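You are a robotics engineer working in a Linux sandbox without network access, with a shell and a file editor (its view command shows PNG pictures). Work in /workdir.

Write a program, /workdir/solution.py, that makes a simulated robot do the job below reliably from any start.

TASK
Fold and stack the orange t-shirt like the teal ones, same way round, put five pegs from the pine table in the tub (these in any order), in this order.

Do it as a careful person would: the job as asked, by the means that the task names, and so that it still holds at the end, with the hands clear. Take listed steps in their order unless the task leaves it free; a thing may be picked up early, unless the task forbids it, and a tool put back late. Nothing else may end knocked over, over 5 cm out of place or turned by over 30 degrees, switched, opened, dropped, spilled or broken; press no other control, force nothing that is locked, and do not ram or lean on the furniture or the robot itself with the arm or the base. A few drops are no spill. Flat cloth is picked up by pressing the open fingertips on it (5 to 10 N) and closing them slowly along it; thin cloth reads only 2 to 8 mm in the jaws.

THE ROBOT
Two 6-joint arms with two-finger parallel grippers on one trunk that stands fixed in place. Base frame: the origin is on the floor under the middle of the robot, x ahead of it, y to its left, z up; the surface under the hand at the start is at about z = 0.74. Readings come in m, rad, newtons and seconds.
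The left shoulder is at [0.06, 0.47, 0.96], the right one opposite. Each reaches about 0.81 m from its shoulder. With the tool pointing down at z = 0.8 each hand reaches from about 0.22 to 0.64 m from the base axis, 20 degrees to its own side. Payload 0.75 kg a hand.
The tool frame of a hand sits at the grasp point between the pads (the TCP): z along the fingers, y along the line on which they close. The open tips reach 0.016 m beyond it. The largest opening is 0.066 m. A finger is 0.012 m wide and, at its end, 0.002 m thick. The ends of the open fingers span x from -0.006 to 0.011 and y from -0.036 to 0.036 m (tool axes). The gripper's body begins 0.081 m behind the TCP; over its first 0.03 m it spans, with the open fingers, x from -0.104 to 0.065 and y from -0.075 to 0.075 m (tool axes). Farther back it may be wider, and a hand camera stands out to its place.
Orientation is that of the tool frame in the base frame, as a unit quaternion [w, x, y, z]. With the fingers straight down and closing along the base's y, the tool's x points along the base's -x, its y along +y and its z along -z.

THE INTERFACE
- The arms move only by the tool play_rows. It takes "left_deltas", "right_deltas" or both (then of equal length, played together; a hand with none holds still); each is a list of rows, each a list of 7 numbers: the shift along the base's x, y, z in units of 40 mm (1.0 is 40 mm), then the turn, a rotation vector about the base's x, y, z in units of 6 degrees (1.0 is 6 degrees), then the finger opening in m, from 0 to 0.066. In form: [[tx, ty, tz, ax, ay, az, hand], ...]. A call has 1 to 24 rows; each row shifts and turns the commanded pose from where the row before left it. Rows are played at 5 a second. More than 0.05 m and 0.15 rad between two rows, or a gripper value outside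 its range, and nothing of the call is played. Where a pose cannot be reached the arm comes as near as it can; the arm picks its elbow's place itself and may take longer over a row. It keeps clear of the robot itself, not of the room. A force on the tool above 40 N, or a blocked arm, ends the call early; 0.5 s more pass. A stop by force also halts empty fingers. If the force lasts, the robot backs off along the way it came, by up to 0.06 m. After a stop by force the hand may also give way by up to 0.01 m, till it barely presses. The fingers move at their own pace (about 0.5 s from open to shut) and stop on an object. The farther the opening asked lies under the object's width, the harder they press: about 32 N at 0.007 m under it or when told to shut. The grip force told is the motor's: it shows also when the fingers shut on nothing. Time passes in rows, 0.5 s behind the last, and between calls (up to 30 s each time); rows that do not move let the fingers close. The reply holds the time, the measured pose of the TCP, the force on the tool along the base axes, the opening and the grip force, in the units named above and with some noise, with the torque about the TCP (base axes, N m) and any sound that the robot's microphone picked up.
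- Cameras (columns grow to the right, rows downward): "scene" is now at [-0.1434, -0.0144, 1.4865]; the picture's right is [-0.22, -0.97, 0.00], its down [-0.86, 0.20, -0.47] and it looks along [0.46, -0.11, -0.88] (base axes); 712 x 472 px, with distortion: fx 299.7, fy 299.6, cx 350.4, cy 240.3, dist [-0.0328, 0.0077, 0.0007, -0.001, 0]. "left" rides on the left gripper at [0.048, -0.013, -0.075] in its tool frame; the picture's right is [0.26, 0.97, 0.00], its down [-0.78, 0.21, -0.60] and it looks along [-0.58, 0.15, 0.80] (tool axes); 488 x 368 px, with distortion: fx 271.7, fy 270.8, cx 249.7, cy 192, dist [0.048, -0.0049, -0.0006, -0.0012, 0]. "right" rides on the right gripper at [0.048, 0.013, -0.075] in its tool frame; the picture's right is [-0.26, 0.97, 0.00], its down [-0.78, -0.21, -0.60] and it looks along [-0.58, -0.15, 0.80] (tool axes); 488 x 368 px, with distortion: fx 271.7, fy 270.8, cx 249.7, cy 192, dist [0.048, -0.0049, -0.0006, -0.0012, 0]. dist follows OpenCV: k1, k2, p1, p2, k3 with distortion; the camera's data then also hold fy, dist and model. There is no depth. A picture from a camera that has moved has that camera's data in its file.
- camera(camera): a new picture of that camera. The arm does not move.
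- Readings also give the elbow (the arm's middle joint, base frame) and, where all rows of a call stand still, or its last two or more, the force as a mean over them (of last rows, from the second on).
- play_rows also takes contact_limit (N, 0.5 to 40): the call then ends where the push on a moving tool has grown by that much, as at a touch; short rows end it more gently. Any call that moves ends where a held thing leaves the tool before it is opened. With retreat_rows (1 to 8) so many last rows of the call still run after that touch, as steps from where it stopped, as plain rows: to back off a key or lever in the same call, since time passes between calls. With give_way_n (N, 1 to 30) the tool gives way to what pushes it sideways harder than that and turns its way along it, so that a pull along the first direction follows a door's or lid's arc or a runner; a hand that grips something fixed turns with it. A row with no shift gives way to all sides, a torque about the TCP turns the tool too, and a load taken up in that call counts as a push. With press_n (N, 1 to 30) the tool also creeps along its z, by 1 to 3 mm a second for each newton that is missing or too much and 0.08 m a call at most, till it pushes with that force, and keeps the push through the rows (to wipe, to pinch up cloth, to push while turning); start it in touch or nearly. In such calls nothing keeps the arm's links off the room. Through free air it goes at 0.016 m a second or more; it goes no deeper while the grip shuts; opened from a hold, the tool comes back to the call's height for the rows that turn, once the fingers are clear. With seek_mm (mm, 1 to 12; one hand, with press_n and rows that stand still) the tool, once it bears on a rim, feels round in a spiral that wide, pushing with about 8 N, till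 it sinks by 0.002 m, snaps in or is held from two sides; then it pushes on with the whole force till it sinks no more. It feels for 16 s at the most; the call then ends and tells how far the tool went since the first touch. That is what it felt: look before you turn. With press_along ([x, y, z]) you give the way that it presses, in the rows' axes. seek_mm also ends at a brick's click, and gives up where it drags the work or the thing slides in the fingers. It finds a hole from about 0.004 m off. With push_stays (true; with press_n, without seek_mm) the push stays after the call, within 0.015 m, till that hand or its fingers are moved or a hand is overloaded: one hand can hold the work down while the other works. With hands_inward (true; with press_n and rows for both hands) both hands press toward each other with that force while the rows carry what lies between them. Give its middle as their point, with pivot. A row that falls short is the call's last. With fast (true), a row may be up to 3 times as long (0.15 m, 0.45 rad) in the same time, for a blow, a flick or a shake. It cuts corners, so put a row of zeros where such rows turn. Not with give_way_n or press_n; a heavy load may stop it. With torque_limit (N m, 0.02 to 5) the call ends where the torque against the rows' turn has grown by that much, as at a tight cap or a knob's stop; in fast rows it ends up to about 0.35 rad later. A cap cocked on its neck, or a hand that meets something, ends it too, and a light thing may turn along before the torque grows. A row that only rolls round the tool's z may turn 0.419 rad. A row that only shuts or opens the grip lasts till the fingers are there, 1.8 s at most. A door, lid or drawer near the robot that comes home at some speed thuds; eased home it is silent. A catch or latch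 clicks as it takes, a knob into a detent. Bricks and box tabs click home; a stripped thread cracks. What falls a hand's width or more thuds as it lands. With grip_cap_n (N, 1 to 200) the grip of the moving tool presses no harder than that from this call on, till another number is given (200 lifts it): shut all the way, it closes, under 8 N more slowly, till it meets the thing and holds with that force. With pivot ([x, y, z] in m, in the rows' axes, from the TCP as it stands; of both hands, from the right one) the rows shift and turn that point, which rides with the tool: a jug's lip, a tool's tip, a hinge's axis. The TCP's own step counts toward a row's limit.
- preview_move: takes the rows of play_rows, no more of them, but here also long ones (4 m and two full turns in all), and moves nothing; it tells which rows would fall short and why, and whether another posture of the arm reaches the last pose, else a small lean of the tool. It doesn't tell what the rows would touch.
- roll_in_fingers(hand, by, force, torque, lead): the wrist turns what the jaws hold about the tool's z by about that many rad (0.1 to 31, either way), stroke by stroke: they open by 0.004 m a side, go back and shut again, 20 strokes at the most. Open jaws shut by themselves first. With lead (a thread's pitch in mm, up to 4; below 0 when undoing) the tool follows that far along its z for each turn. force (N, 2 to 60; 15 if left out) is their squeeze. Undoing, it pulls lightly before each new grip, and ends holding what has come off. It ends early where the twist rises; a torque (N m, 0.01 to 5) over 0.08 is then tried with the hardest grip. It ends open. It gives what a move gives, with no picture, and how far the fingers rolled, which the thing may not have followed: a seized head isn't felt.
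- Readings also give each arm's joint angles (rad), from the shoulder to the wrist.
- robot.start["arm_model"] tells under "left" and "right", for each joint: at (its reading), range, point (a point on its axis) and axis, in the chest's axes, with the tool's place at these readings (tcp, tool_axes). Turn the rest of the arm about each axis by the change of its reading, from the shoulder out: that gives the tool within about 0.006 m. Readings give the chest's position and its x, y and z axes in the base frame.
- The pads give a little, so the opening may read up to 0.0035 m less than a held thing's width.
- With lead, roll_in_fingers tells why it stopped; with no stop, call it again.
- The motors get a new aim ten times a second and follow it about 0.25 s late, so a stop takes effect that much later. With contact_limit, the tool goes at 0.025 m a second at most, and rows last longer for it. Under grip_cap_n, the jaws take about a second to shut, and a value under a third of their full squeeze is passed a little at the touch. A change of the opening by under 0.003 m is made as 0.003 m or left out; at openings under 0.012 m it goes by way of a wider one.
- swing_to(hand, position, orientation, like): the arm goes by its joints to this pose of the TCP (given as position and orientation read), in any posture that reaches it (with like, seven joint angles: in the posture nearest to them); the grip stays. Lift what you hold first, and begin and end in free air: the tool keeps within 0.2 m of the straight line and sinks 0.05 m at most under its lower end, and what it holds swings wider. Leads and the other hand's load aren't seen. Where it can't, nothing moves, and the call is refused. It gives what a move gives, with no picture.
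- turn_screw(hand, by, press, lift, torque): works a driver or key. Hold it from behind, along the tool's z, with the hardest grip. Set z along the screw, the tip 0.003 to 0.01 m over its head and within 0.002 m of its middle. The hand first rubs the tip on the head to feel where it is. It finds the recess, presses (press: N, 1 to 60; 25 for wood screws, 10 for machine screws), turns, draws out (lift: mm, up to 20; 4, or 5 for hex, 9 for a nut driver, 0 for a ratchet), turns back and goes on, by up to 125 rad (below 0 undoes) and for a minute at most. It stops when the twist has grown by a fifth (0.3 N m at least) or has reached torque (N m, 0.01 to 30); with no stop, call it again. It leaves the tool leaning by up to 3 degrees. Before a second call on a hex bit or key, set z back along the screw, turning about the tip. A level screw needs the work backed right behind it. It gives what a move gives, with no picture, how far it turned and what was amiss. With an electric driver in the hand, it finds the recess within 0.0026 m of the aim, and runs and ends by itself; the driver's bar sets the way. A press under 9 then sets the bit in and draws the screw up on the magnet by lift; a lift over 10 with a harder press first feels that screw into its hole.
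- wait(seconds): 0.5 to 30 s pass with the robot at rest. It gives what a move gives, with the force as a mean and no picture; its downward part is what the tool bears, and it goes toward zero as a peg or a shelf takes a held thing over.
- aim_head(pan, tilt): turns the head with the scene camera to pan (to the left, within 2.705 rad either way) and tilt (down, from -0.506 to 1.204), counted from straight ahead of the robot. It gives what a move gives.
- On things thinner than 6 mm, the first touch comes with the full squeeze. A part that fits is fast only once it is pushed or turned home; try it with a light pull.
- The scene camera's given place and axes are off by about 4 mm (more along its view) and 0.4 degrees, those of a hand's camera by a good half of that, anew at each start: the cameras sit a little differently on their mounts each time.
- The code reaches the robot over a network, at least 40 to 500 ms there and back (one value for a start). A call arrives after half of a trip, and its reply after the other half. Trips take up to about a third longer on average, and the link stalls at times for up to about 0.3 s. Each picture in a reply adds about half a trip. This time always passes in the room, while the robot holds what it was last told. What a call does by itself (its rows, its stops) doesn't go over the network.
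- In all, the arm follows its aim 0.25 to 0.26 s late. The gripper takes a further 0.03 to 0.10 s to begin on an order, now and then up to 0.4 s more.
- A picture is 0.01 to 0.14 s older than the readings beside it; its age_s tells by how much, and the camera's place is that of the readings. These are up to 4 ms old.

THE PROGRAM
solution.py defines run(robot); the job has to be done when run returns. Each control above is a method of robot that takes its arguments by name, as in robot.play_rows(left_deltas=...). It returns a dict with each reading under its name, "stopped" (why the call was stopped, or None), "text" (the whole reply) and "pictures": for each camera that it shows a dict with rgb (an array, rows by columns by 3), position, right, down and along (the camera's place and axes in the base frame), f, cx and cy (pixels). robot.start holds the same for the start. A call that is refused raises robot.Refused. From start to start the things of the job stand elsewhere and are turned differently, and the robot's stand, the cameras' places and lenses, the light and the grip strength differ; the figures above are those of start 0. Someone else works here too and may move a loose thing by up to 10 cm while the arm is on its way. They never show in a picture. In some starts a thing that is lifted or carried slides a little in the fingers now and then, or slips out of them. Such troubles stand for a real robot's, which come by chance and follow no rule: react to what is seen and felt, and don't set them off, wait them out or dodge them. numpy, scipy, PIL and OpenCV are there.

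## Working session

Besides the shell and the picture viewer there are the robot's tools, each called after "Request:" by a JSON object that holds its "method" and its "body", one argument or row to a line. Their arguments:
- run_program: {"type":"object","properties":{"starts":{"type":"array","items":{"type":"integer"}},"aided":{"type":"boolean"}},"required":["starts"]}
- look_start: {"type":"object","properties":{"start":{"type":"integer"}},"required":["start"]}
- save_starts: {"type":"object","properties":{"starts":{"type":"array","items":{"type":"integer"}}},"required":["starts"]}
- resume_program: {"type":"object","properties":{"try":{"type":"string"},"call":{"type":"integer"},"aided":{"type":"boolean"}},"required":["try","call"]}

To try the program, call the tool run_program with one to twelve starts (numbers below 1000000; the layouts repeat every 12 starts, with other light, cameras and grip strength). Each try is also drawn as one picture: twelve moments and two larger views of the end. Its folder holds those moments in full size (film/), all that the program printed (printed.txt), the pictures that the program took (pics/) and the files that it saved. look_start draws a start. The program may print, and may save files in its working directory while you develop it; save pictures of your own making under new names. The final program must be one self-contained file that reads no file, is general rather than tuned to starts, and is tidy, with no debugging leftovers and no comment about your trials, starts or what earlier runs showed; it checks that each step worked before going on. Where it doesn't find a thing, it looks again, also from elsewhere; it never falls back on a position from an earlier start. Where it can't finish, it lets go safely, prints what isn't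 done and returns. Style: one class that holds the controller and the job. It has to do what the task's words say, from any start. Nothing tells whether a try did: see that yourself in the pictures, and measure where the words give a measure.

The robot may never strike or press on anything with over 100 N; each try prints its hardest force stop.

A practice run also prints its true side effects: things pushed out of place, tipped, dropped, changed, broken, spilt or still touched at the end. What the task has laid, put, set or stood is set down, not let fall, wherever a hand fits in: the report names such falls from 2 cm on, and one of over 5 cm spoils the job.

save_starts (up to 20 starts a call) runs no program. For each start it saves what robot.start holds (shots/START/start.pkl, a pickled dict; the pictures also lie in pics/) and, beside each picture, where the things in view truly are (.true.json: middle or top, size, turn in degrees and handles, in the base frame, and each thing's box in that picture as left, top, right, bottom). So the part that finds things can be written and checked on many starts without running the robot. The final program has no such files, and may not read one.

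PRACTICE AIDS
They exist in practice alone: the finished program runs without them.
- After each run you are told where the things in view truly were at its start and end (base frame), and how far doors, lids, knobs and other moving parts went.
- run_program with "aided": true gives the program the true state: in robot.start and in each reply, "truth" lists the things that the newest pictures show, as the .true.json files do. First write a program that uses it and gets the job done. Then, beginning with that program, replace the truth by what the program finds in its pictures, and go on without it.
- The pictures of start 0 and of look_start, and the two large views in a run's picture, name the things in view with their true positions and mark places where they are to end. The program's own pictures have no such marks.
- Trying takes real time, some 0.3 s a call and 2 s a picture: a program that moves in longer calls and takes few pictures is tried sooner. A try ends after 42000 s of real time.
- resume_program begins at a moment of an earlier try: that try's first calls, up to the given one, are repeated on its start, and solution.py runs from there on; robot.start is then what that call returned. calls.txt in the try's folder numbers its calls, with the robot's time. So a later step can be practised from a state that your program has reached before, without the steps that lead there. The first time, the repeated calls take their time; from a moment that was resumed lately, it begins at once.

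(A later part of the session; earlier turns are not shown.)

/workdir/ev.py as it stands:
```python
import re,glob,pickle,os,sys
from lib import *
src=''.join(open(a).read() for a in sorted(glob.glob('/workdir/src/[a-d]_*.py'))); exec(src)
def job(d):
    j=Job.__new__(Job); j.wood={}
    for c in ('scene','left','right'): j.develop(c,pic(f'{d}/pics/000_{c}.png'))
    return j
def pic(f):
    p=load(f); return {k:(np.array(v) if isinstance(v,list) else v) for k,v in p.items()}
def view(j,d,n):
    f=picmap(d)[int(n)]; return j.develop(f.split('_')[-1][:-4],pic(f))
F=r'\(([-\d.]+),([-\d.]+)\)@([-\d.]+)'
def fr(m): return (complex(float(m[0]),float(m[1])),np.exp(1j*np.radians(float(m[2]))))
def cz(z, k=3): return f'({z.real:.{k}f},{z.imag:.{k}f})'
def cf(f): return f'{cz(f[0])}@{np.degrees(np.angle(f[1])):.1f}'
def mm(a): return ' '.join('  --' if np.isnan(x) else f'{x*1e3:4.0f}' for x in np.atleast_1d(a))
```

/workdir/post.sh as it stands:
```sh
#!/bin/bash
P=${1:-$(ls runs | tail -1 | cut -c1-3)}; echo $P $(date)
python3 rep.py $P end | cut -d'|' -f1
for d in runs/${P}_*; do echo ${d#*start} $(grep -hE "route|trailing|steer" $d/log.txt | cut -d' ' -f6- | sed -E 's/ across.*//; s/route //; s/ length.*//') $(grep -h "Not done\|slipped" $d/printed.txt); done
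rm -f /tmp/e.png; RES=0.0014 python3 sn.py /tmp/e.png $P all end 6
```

Request:
{"method": "run_program", "body": {
  "starts": [84,85,86,87,88,89,90,91,92,93,94,95],
  "aided": true
}}

```text
start 84: the program ran to its end; ended at 311 s after 211 calls; force stops 0; side effects: peg was let fall 2 cm into its place; picture: runs/031_start84/film.png
truly, at the start (base frame, m): orange t-shirt middle [0.441, -0.265, 0.742], its own corners (two of the hem, then the upper outer ends) [[0.228, -0.454, 0.742], [0.193, -0.123, 0.742], [0.529, -0.001, 0.743], [0.582, -0.504, 0.743]], the middle of its top edge [0.643, -0.243, 0.742], 100% lying open; peg middle [0.304, 0.161, 0.748], turned 112.0 degrees; peg tub top [0.739, 0.26, 0.744], turned 75.0 degrees; peg middle [0.327, -0.06, 0.748], turned -169.0 degrees; peg middle [0.59, 0.117, 0.748], turned -60.0 degrees; peg middle [0.236, 0.002, 0.748], turned 89.0 degrees; peg middle [0.469, 0.12, 0.748], turned -23.0 degrees
truly, at the end (base frame, m): orange t-shirt middle [0.346, -0.616, 0.795], its own corners (two of the hem, then the upper outer ends) [[0.44, -0.533, 0.788], [0.431, -0.68, 0.789], [0.399, -0.584, 0.788], [0.391, -0.649, 0.793]], the middle of its top edge [0.456, -0.628, 0.783], 28% lying open; peg tub top [0.736, 0.261, 0.744], turned 75.0 degrees; peg middle [0.747, 0.25, 0.752], turned 69.0 degrees; peg middle [0.732, 0.27, 0.752], turned -111.0 degrees; peg middle [0.758, 0.26, 0.768], turned 79.0 degrees; peg middle [0.743, 0.266, 0.768], turned -102.0 degrees; folded teal t-shirt middle [0.356, -0.616, 0.771], turned -90.0 degrees; folded teal t-shirt middle [0.355, -0.613, 0.75], turned -93.0 degrees

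start 85: the program ran to its end; ended at 363 s after 217 calls; force stops 0; side effects: none; picture: runs/031_start85/film.png
truly, at the start (base frame, m): orange t-shirt middle [0.441, -0.265, 0.742], its own corners (two of the hem, then the upper outer ends) [[0.228, -0.454, 0.742], [0.193, -0.123, 0.742], [0.529, -0.001, 0.743], [0.582, -0.504, 0.743]], the middle of its top edge [0.643, -0.243, 0.742], 100% lying open; peg middle [0.417, 0.182, 0.748], turned -141.0 degrees; peg tub top [0.699, 0.21, 0.744], turned -175.0 degrees; peg middle [0.51, 0.151, 0.748], turned 153.0 degrees; peg middle [0.346, -0.03, 0.748], turned -105.0 degrees; peg middle [0.472, 0.042, 0.748], turned -131.0 degrees; peg middle [0.368, 0.057, 0.748], turned -48.0 degrees
truly, at the end (base frame, m): orange t-shirt middle [0.346, -0.652, 0.796], its own corners (two of the hem, then the upper outer ends) [[0.429, -0.586, 0.797], [0.412, -0.715, 0.79], [0.409, -0.629, 0.787], [0.4, -0.667, 0.797]], the middle of its top edge [0.452, -0.629, 0.783], 27% lying open; peg middle [0.749, 0.218, 0.752], turned 90.0 degrees; peg tub top [0.711, 0.21, 0.744], turned -177.0 degrees; peg middle [0.72, 0.222, 0.752], turned -87.0 degrees; peg middle [0.701, 0.213, 0.752], turned 102.0 degrees; peg middle [0.749, 0.224, 0.768], turned -80.0 degrees; peg middle [0.724, 0.212, 0.768], turned -88.0 degrees; folded teal t-shirt middle [0.36, -0.651, 0.771], turned -80.0 degrees; folded teal t-shirt middle [0.36, -0.642, 0.75], turned -83.0 degrees

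start 86: the program ran to its end; ended at 315 s after 222 calls; force stops 0; side effects: none; picture: runs/031_start86/film.png
truly, at the start (base frame, m): orange t-shirt middle [0.473, -0.122, 0.742], its own corners (two of the hem, then the upper outer ends) [[0.259, -0.31, 0.742], [0.226, 0.021, 0.742], [0.562, 0.141, 0.743], [0.612, -0.361, 0.743]], the middle of its top edge [0.675, -0.102, 0.742], 100% lying open; peg middle [0.372, 0.347, 0.748], turned 4.0 degrees; peg tub top [0.597, 0.313, 0.744], turned -99.0 degrees; peg middle [0.732, 0.304, 0.748], turned -12.0 degrees; peg middle [0.358, 0.184, 0.748], turned -87.0 degrees; peg middle [0.265, 0.137, 0.748], turned -62.0 degrees; peg middle [0.496, 0.165, 0.748], turned -126.0 degrees; tub middle [0.597, 0.313, 0.762], turned -99.0 degrees
truly, at the end (base frame, m): orange t-shirt middle [0.361, -0.494, 0.793], its own corners (two of the hem, then the upper outer ends) [[0.445, -0.41, 0.791], [0.433, -0.604, 0.794], [0.424, -0.45, 0.786], [0.411, -0.504, 0.791]], the middle of its top edge [0.473, -0.467, 0.783], 32% lying open; peg middle [0.636, 0.311, 0.752], turned -98.0 degrees; peg tub top [0.595, 0.315, 0.744], turned -99.0 degrees; peg middle [0.605, 0.325, 0.752], turned -90.0 degrees; peg middle [0.559, 0.329, 0.752], turned -94.0 degrees; peg middle [0.62, 0.312, 0.752], turned -94.0 degrees; peg middle [0.577, 0.329, 0.752], turned -95.0 degrees; folded teal t-shirt middle [0.373, -0.502, 0.771], turned -86.0 degrees; folded teal t-shirt middle [0.374, -0.497, 0.75], turned -89.0 degrees

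start 87: the program ran to its end; ended at 312 s after 222 calls; force stops 0; side effects: none; picture: runs/031_start87/film.png
truly, at the start (base frame, m): orange t-shirt middle [0.506, -0.167, 0.742], its own corners (two of the hem, then the upper outer ends) [[0.296, -0.36, 0.742], [0.256, -0.03, 0.742], [0.59, 0.097, 0.743], [0.65, -0.404, 0.743]], the middle of its top edge [0.707, -0.143, 0.742], 100% lying open; peg middle [0.361, 0.119, 0.748], turned 0.0 degrees; peg tub top [0.693, 0.413, 0.744], turned 105.0 degrees; peg middle [0.285, 0.066, 0.748], turned -93.0 degrees; peg middle [0.308, 0.221, 0.748], turned 75.0 degrees; peg middle [0.645, 0.145, 0.748], turned -155.0 degrees; peg middle [0.531, 0.216, 0.748], turned -158.0 degrees; tub middle [0.693, 0.413, 0.762], turned 105.0 degrees
truly, at the end (base frame, m): orange t-shirt middle [0.491, -0.533, 0.798], its own corners (two of the hem, then the upper outer ends) [[0.59, -0.536, 0.793], [0.564, -0.607, 0.789], [0.495, -0.533, 0.799], [0.528, -0.578, 0.811]], the middle of its top edge [0.599, -0.53, 0.804], 26% lying open; peg middle [0.726, 0.429, 0.752], turned 106.0 degrees; peg tub top [0.693, 0.415, 0.744], turned 106.0 degrees; peg middle [0.694, 0.425, 0.752], turned -81.0 degrees; peg middle [0.674, 0.421, 0.752], turned -75.0 degrees; peg middle [0.71, 0.433, 0.763], turned 105.0 degrees; peg middle [0.691, 0.421, 0.768], turned 103.0 degrees; folded teal t-shirt middle [0.492, -0.535, 0.771], turned -99.0 degrees; folded teal t-shirt middle [0.49, -0.536, 0.75], turned -102.0 degrees

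start 88: the program ran to its end; ended at 345 s after 209 calls; force stops 0; side effects: none; picture: runs/031_start88/film.png
truly, at the start (base frame, m): orange t-shirt middle [0.441, -0.065, 0.742], its own corners (two of the hem, then the upper outer ends) [[0.228, -0.254, 0.742], [0.193, 0.077, 0.742], [0.529, 0.199, 0.743], [0.582, -0.304, 0.743]], the middle of its top edge [0.643, -0.043, 0.742], 100% lying open; peg middle [0.445, 0.352, 0.748], turned -130.0 degrees; peg tub top [0.696, 0.247, 0.744], turned -69.0 degrees; peg middle [0.225, 0.296, 0.748], turned -3.0 degrees; peg middle [0.305, 0.368, 0.748], turned 87.0 degrees; peg middle [0.444, 0.209, 0.748], turned 23.0 degrees; peg middle [0.63, 0.395, 0.748], turned 106.0 degrees; folded teal t-shirt middle [0.336, -0.394, 0.771], turned -93.0 degrees; folded teal t-shirt middle [0.334, -0.393, 0.75], turned -95.0 degrees; tub middle [0.696, 0.247, 0.762], turned -69.0 degrees
truly, at the end (base frame, m): orange t-shirt middle [0.323, -0.394, 0.796], its own corners (two of the hem, then the upper outer ends) [[0.406, -0.337, 0.788], [0.409, -0.446, 0.794], [0.378, -0.37, 0.787], [0.38, -0.42, 0.788]], the middle of its top edge [0.435, -0.402, 0.783], 27% lying open; peg middle [0.728, 0.255, 0.752], turned -66.0 degrees; peg tub top [0.691, 0.246, 0.744], turned -68.0 degrees; peg middle [0.706, 0.25, 0.752], turned 104.0 degrees; peg middle [0.683, 0.245, 0.752], turned 92.0 degrees; peg middle [0.711, 0.262, 0.768], turned -65.0 degrees; peg middle [0.686, 0.252, 0.768], turned 115.0 degrees; folded teal t-shirt middle [0.336, -0.394, 0.771], turned -93.0 degrees; folded teal t-shirt middle [0.334, -0.393, 0.75], turned -95.0 degrees

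start 89: the program ran to its end; ended at 323 s after 218 calls; force stops 0; side effects: none; picture: runs/031_start89/film.png
truly, at the start (base frame, m): orange t-shirt middle [0.43, -0.168, 0.742], its own corners (two of the hem, then the upper outer ends) [[0.209, -0.348, 0.742], [0.189, -0.016, 0.742], [0.529, 0.091, 0.743], [0.56, -0.412, 0.743]], the middle of its top edge [0.632, -0.155, 0.742], 100% lying open; peg middle [0.568, 0.142, 0.748], turned 24.0 degrees; peg tub top [0.572, 0.384, 0.744], turned 38.0 degrees; peg middle [0.341, 0.242, 0.748], turned -97.0 degrees; peg middle [0.289, 0.104, 0.748], turned -61.0 degrees; peg middle [0.696, 0.165, 0.748], turned 57.0 degrees; peg middle [0.255, 0.244, 0.748], turned 159.0 degrees; tub middle [0.572, 0.384, 0.762], turned 38.0 degrees
truly, at the end (base frame, m): orange t-shirt middle [0.341, -0.505, 0.796], its own corners (two of the hem, then the upper outer ends) [[0.412, -0.45, 0.787], [0.428, -0.573, 0.789], [0.398, -0.488, 0.791], [0.402, -0.535, 0.802]], the middle of its top edge [0.453, -0.485, 0.783], 28% lying open; peg middle [0.586, 0.356, 0.752], turned -142.0 degrees; peg tub top [0.572, 0.384, 0.744], turned 38.0 degrees; peg middle [0.575, 0.368, 0.752], turned 38.0 degrees; peg middle [0.548, 0.398, 0.752], turned 35.0 degrees; peg middle [0.583, 0.355, 0.768], turned 45.0 degrees; peg middle [0.562, 0.387, 0.752], turned 34.0 degrees; folded teal t-shirt middle [0.368, -0.522, 0.771], turned -94.0 degrees; folded teal t-shirt middle [0.367, -0.523, 0.75], turned -96.0 degrees; tub middle [0.572, 0.384, 0.762], turned 38.0 degrees

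start 90: the program ran to its end; ended at 348 s after 205 calls; force stops 0; side effects: peg was let fall 2 cm into its place; picture: runs/031_start90/film.png
truly, at the start (base frame, m): orange t-shirt middle [0.47, -0.166, 0.742], its own corners (two of the hem, then the upper outer ends) [[0.266, -0.365, 0.742], [0.216, -0.036, 0.742], [0.545, 0.1, 0.742], [0.621, -0.399, 0.743]], the middle of its top edge [0.67, -0.136, 0.742], 100% lying open; peg middle [0.349, 0.16, 0.748], turned 10.0 degrees; peg tub top [0.754, 0.379, 0.744], turned -99.0 degrees; peg middle [0.421, 0.223, 0.748], turned 171.0 degrees; peg middle [0.351, 0.246, 0.748], turned -96.0 degrees; peg middle [0.622, 0.283, 0.748], turned 161.0 degrees; peg middle [0.461, 0.147, 0.748], turned -156.0 degrees; tub middle [0.754, 0.379, 0.762], turned -99.0 degrees
truly, at the end (base frame, m): orange t-shirt middle [0.32, -0.484, 0.796], its own corners (two of the hem, then the upper outer ends) [[0.393, -0.398, 0.769], [0.41, -0.511, 0.788], [0.373, -0.446, 0.791], [0.377, -0.529, 0.811]], the middle of its top edge [0.427, -0.47, 0.783], 26% lying open; peg middle [0.781, 0.366, 0.752], turned 86.0 degrees; peg tub top [0.749, 0.379, 0.744], turned -99.0 degrees; peg middle [0.756, 0.37, 0.752], turned 81.0 degrees; peg middle [0.733, 0.369, 0.752], turned -110.0 degrees; peg middle [0.771, 0.365, 0.768], turned -105.0 degrees; peg middle [0.747, 0.368, 0.768], turned -106.0 degrees; folded teal t-shirt middle [0.333, -0.502, 0.771], turned -89.0 degrees; folded teal t-shirt middle [0.331, -0.499, 0.75], turned -91.0 degrees

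start 91: the program ran to its end; ended at 357 s after 206 calls; force stops 0; side effects: none; picture: runs/031_start91/film.png
truly, at the start (base frame, m): orange t-shirt middle [0.456, -0.265, 0.742], its own corners (two of the hem, then the upper outer ends) [[0.253, -0.466, 0.742], [0.201, -0.137, 0.742], [0.53, 0.002, 0.743], [0.609, -0.497, 0.743]], the middle of its top edge [0.656, -0.234, 0.742], 100% lying open; peg middle [0.279, -0.047, 0.748], turned 59.0 degrees; peg tub top [0.727, 0.302, 0.744], turned -100.0 degrees; peg middle [0.403, 0.048, 0.748], turned -93.0 degrees; peg middle [0.268, 0.188, 0.748], turned -10.0 degrees; peg middle [0.536, 0.031, 0.748], turned -4.0 degrees; peg middle [0.574, 0.121, 0.748], turned 94.0 degrees
truly, at the end (base frame, m): orange t-shirt middle [0.355, -0.638, 0.796], its own corners (two of the hem, then the upper outer ends) [[0.442, -0.585, 0.787], [0.438, -0.703, 0.787], [0.397, -0.634, 0.786], [0.406, -0.688, 0.803]], the middle of its top edge [0.462, -0.648, 0.783], 27% lying open; peg middle [0.738, 0.303, 0.752], turned -108.0 degrees; peg tub top [0.714, 0.304, 0.744], turned -101.0 degrees; peg middle [0.719, 0.31, 0.752], turned -104.0 degrees; peg middle [0.696, 0.312, 0.752], turned 74.0 degrees; peg middle [0.728, 0.304, 0.768], turned 82.0 degrees; peg middle [0.707, 0.309, 0.768], turned -98.0 degrees; folded teal t-shirt middle [0.367, -0.649, 0.771], turned -97.0 degrees; folded teal t-shirt middle [0.365, -0.651, 0.75], turned -99.0 degrees
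truly, parts that move: top dark chest of drawers dark drawer slides from 0 (shut) to 313 (open) mm: 0 at the start, 0 to 0 on the way, 0 at the end

start 92: the program ran to its end; ended at 354 s after 210 calls; force stops 0; side effects: none; picture: runs/031_start92/film.png
truly, at the start (base frame, m): orange t-shirt middle [0.441, -0.265, 0.742], its own corners (two of the hem, then the upper outer ends) [[0.228, -0.454, 0.742], [0.193, -0.123, 0.742], [0.529, -0.001, 0.743], [0.582, -0.504, 0.743]], the middle of its top edge [0.643, -0.243, 0.742], 100% lying open; peg middle [0.479, 0.058, 0.748], turned 35.0 degrees; peg tub top [0.687, 0.298, 0.744], turned 105.0 degrees; peg middle [0.379, 0.184, 0.748], turned -112.0 degrees; peg middle [0.361, 0.087, 0.748], turned -169.0 degrees; peg middle [0.577, 0.062, 0.748], turned 154.0 degrees; peg middle [0.347, 0.01, 0.748], turned 170.0 degrees
truly, at the end (base frame, m): orange t-shirt middle [0.347, -0.633, 0.795], its own corners (two of the hem, then the upper outer ends) [[0.42, -0.567, 0.788], [0.446, -0.675, 0.788], [0.396, -0.592, 0.799], [0.408, -0.648, 0.803]], the middle of its top edge [0.449, -0.599, 0.783], 28% lying open; peg tub top [0.687, 0.298, 0.744], turned 105.0 degrees; peg middle [0.666, 0.304, 0.752], turned 87.0 degrees; peg middle [0.702, 0.313, 0.768], turned -75.0 degrees; peg middle [0.681, 0.305, 0.768], turned 100.0 degrees; folded teal t-shirt middle [0.36, -0.629, 0.771], turned -72.0 degrees; folded teal t-shirt middle [0.358, -0.623, 0.75], turned -74.0 degrees

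start 93: the program ran to its end; ended at 324 s after 217 calls; force stops 0; side effects: none; picture: runs/031_start93/film.png
truly, at the start (base frame, m): orange t-shirt middle [0.441, -0.065, 0.742], its own corners (two of the hem, then the upper outer ends) [[0.228, -0.254, 0.742], [0.193, 0.077, 0.742], [0.529, 0.199, 0.743], [0.582, -0.304, 0.743]], the middle of its top edge [0.643, -0.043, 0.742], 100% lying open; peg middle [0.477, 0.252, 0.748], turned -14.0 degrees; peg tub top [0.485, 0.381, 0.744], turned 180.0 degrees; peg middle [0.682, 0.378, 0.748], turned 17.0 degrees; peg middle [0.317, 0.33, 0.748], turned 176.0 degrees; peg middle [0.281, 0.264, 0.748], turned -143.0 degrees; peg middle [0.63, 0.251, 0.748], turned 26.0 degrees; tub middle [0.485, 0.381, 0.762], turned 180.0 degrees
truly, at the end (base frame, m): orange t-shirt middle [0.404, -0.45, 0.797], its own corners (two of the hem, then the upper outer ends) [[0.498, -0.392, 0.8], [0.496, -0.483, 0.788], [0.467, -0.432, 0.79], [0.457, -0.463, 0.803]], the middle of its top edge [0.507, -0.413, 0.788], 28% lying open; peg middle [0.513, 0.389, 0.752], turned 90.0 degrees; peg tub top [0.489, 0.381, 0.744], turned 180.0 degrees; peg middle [0.488, 0.391, 0.752], turned 93.0 degrees; peg middle [0.466, 0.393, 0.752], turned -91.0 degrees; peg middle [0.517, 0.39, 0.768], turned -103.0 degrees; peg middle [0.486, 0.396, 0.77], turned -91.0 degrees; folded teal t-shirt middle [0.408, -0.443, 0.771], turned -78.0 degrees; folded teal t-shirt middle [0.408, -0.434, 0.75], turned -81.0 degrees; tub middle [0.489, 0.381, 0.762], turned 180.0 degrees

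start 94: the program ran to its end; ended at 333 s after 232 calls; force stops 1, the hardest at 56 N; side effects: none; picture: runs/031_start94/film.png
truly, at the start (base frame, m): orange t-shirt middle [0.488, -0.175, 0.742], its own corners (two of the hem, then the upper outer ends) [[0.275, -0.364, 0.742], [0.24, -0.033, 0.742], [0.576, 0.088, 0.743], [0.628, -0.414, 0.743]], the middle of its top edge [0.69, -0.153, 0.742], 100% lying open; peg middle [0.234, 0.299, 0.748], turned -171.0 degrees; peg tub top [0.745, 0.326, 0.744], turned 103.0 degrees; peg middle [0.57, 0.427, 0.748], turned 174.0 degrees; peg middle [0.42, 0.201, 0.748], turned -153.0 degrees; peg middle [0.536, 0.246, 0.748], turned -16.0 degrees; peg middle [0.606, 0.146, 0.748], turned -41.0 degrees; tub middle [0.745, 0.326, 0.762], turned 103.0 degrees
truly, at the end (base frame, m): orange t-shirt middle [0.367, -0.572, 0.797], its own corners (two of the hem, then the upper outer ends) [[0.453, -0.534, 0.795], [0.433, -0.631, 0.787], [0.388, -0.568, 0.787], [0.423, -0.614, 0.807]], the middle of its top edge [0.481, -0.565, 0.783], 28% lying open; peg middle [0.774, 0.341, 0.752], turned 89.0 degrees; peg tub top [0.74, 0.337, 0.744], turned 105.0 degrees; peg middle [0.721, 0.334, 0.752], turned 109.0 degrees; peg middle [0.7, 0.335, 0.752], turned 111.0 degrees; peg middle [0.777, 0.362, 0.764], turned -71.0 degrees; peg middle [0.749, 0.352, 0.752], turned -73.0 degrees; folded teal t-shirt middle [0.375, -0.564, 0.771], turned -87.0 degrees; folded teal t-shirt middle [0.375, -0.559, 0.75], turned -89.0 degrees
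truly, parts that move: top dark chest of drawers dark drawer slides from 0 (shut) to 313 (open) mm: 0 at the start, 0 to 0 on the way, 0 at the end

start 95: the program ran to its end; ended at 289 s after 210 calls; force stops 0; side effects: none; picture: runs/031_start95/film.png
truly, at the start (base frame, m): orange t-shirt middle [0.491, -0.215, 0.742], its own corners (two of the hem, then the upper outer ends) [[0.278, -0.404, 0.742], [0.243, -0.073, 0.742], [0.579, 0.048, 0.743], [0.632, -0.454, 0.743]], the middle of its top edge [0.693, -0.193, 0.742], 100% lying open; peg middle [0.353, 0.138, 0.748], turned 177.0 degrees; peg tub top [0.721, 0.288, 0.744], turned -30.0 degrees; peg middle [0.286, 0.235, 0.748], turned -139.0 degrees; peg middle [0.578, 0.211, 0.748], turned -39.0 degrees; peg middle [0.542, 0.136, 0.748], turned 166.0 degrees; peg middle [0.299, 0.037, 0.748], turned 115.0 degrees
truly, at the end (base frame, m): orange t-shirt middle [0.413, -0.585, 0.796], its own corners (two of the hem, then the upper outer ends) [[0.496, -0.541, 0.79], [0.484, -0.635, 0.787], [0.453, -0.521, 0.798], [0.468, -0.603, 0.799]], the middle of its top edge [0.517, -0.546, 0.787], 27% lying open; peg middle [0.727, 0.272, 0.752], turned -129.0 degrees; peg tub top [0.715, 0.289, 0.744], turned -31.0 degrees; peg middle [0.677, 0.301, 0.752], turned -116.0 degrees; peg middle [0.694, 0.289, 0.752], turned -125.0 degrees; peg middle [0.709, 0.28, 0.752], turned 51.0 degrees; peg middle [0.7, 0.284, 0.769], turned -120.0 degrees; folded teal t-shirt middle [0.41, -0.588, 0.771], turned -76.0 degrees; folded teal t-shirt middle [0.408, -0.579, 0.75], turned -78.0 degrees
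```

```bash
cd /workdir && ls && ./post.sh 031 2>&1 | tail -40 && python3 q.py 031
```

```text
carry.py
colstat.py
dev
dry.py
ed.py
ends.py
ev.py
flip.py
grips.py
hem.py
laid.py
land.py
lay.py
lg.py
lib.py
mk.py
mont.py
pics
post.sh
pv.py
q.py
rep.py
rs.sh
runs
shots
side.py
sn.py
snaps.py
solution.py
src
st.py
start0
t1.py
t10.py
t2.py
t3.py
t4.py
t5.py
t6.py
t7.py
t8.py
t9.py
tub.py
031 Mon Jan 4 05:03:22 UTC 2027
84 pile 1,-8 1.1 edges near/far/r/l 7,-13,5,1 rot 0 size 195,185 top 42 hem-neck -18,-24 neck v -10 
85 pile 9,1 1.1 edges near/far/r/l 5,-19,8,-3 rot 3 size 190,179 top 46 hem-neck -16,-53 neck v 7 
86 pile 4,8 1.5 edges near/far/r/l 12,-12,15,11 rot 9 size 190,185 top 50 hem-neck -26,-46 neck v 31 
87 pile -1,3 1.8 edges near/far/r/l 18,-2,17,-4 rot 2 size 195,168 top 37 hem-neck -7,-20 neck v 24 
88 pile 3,-2 -0.0 edges near/far/r/l 10,-12,-1,-5 rot 1 size 192,184 top 39 hem-neck -32,-24 neck v -3 
89 pile 4,4 0.4 edges near/far/r/l -6,-24,26,4 rot 10 size 196,168 top 47 hem-neck -44,-18 neck v 44 
90 pile -10,9 0.9 edges near/far/r/l 15,-12,27,6 rot 8 size 187,168 top 41 hem-neck -34,-17 neck v 32 
91 pile 14,-14 0.8 edges near/far/r/l 6,-16,20,3 rot 3 size 193,172 top 48 hem-neck -29,-17 neck v 14 
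92 pile -2,9 1.5 edges near/far/r/l 4,-17,4,-3 rot -0 size 194,181 top 40 hem-neck -18,-24 neck v 3 
93 pile 5,-7 1.6 edges near/far/r/l 12,-10,2,-13 rot 3 size 192,174 top 39 hem-neck -5,-24 neck v 11 
94 pile 7,-6 1.3 edges near/far/r/l 6,-1,6,-11 rot 1 size 208,172 top 38 hem-neck -27,-50 neck v -4 
95 pile 7,-2 1.0 edges near/far/r/l 22,8,15,-1 rot -0 size 201,173 top 34 hem-neck -19,-52 neck v 17 
84 straight 0.19 trailing -15.0 steer -0.009 trailing -16.6 steer -0.005
85 straight 0.22 trailing -7.2 steer 0.008 trailing -6.7 steer 0.002
86 straight 0.19 trailing -8.4 steer 0.005 trailing -5.4 steer 0.009
87 straight 0.09 trailing -13.4 steer -0.005 trailing -16.4 steer -0.010
88 straight 0.20 trailing -9.7 steer 0.002 trailing -6.5 steer 0.011
89 straight 0.19 trailing -3.7 steer 0.015 trailing -3.4 steer 0.001
90 straight 0.22 trailing -12.8 steer -0.004 trailing -16.6 steer -0.012
91 straight 0.17 trailing -11.8 steer -0.002 trailing -13.1 steer -0.004
92 straight 0.22 trailing -16.7 steer -0.012 trailing -16.3 steer 0.001
93 straight 0.15 trailing -10.1 steer 0.002 trailing -4.9 steer 0.017
94 straight 0.19 trailing -9.8 steer 0.002 trailing -4.6 steer 0.017
95 straight 0.17 trailing 0.9 steer 0.025 trailing 9.7 steer 0.029
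031 84  231  205   85   -1 |    3   -0    3   12 |    4   12    7   10 |  -12    2   42    1 
031 85  230  202   87    3 |   13  -11   -1   14 |    2   10    7    5 |    5   -3   46    1 
031 86  237  233   85    6 |   11    2   24   17 |    4   11   13    3 |   28    5   50    1 
031 87  217  189   89    2 |  -10   -1   -5    4 |    8    6    3    5 |   21    7   37    7 
031 88  238  204   86    0 |   11   -2    5   10 |    3   12    6   10 |   -3    1   39    1 
031 89  235  198   88    6 |   27  -13   -7   23 |    5    8    5    7 |   43  -15   47    1 
031 90  222  183   93    3 |   -6    2   -9    7 |    3    6    1    2 |   31   -3   41  -13 
031 91  224  190   89   -1 |   19  -23  -24   25 |    3    9    1    7 |   13   -3   48    1 
031 92  225  200   88   -3 |    5   -5   17   -5 |    3    9    9    4 |    1   -4   40    1 
031 93  226  196   87    1 |    4   -6   -3   10 |    6    9    4    9 |    8    6   39    6 
031 94  233  199   89   -2 |   11   -4    8    3 |    3    7    6    4 |   -6    8   38    1 
031 95  227  193   88   -6 |    0    2   -4    8 |    4    7    3    9 |   15   17   34    5 
        228  199   88    0 |    8   -3   -2   10 |    4    9    5    6 |   10    2   40    1
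          6   12    2    3 |   10    7   12    8 |    2    2    3    3 |   16    8    5    5
          L    W fill  rot | over: near far r l  | stick near far r l  | neck v,u top low
```

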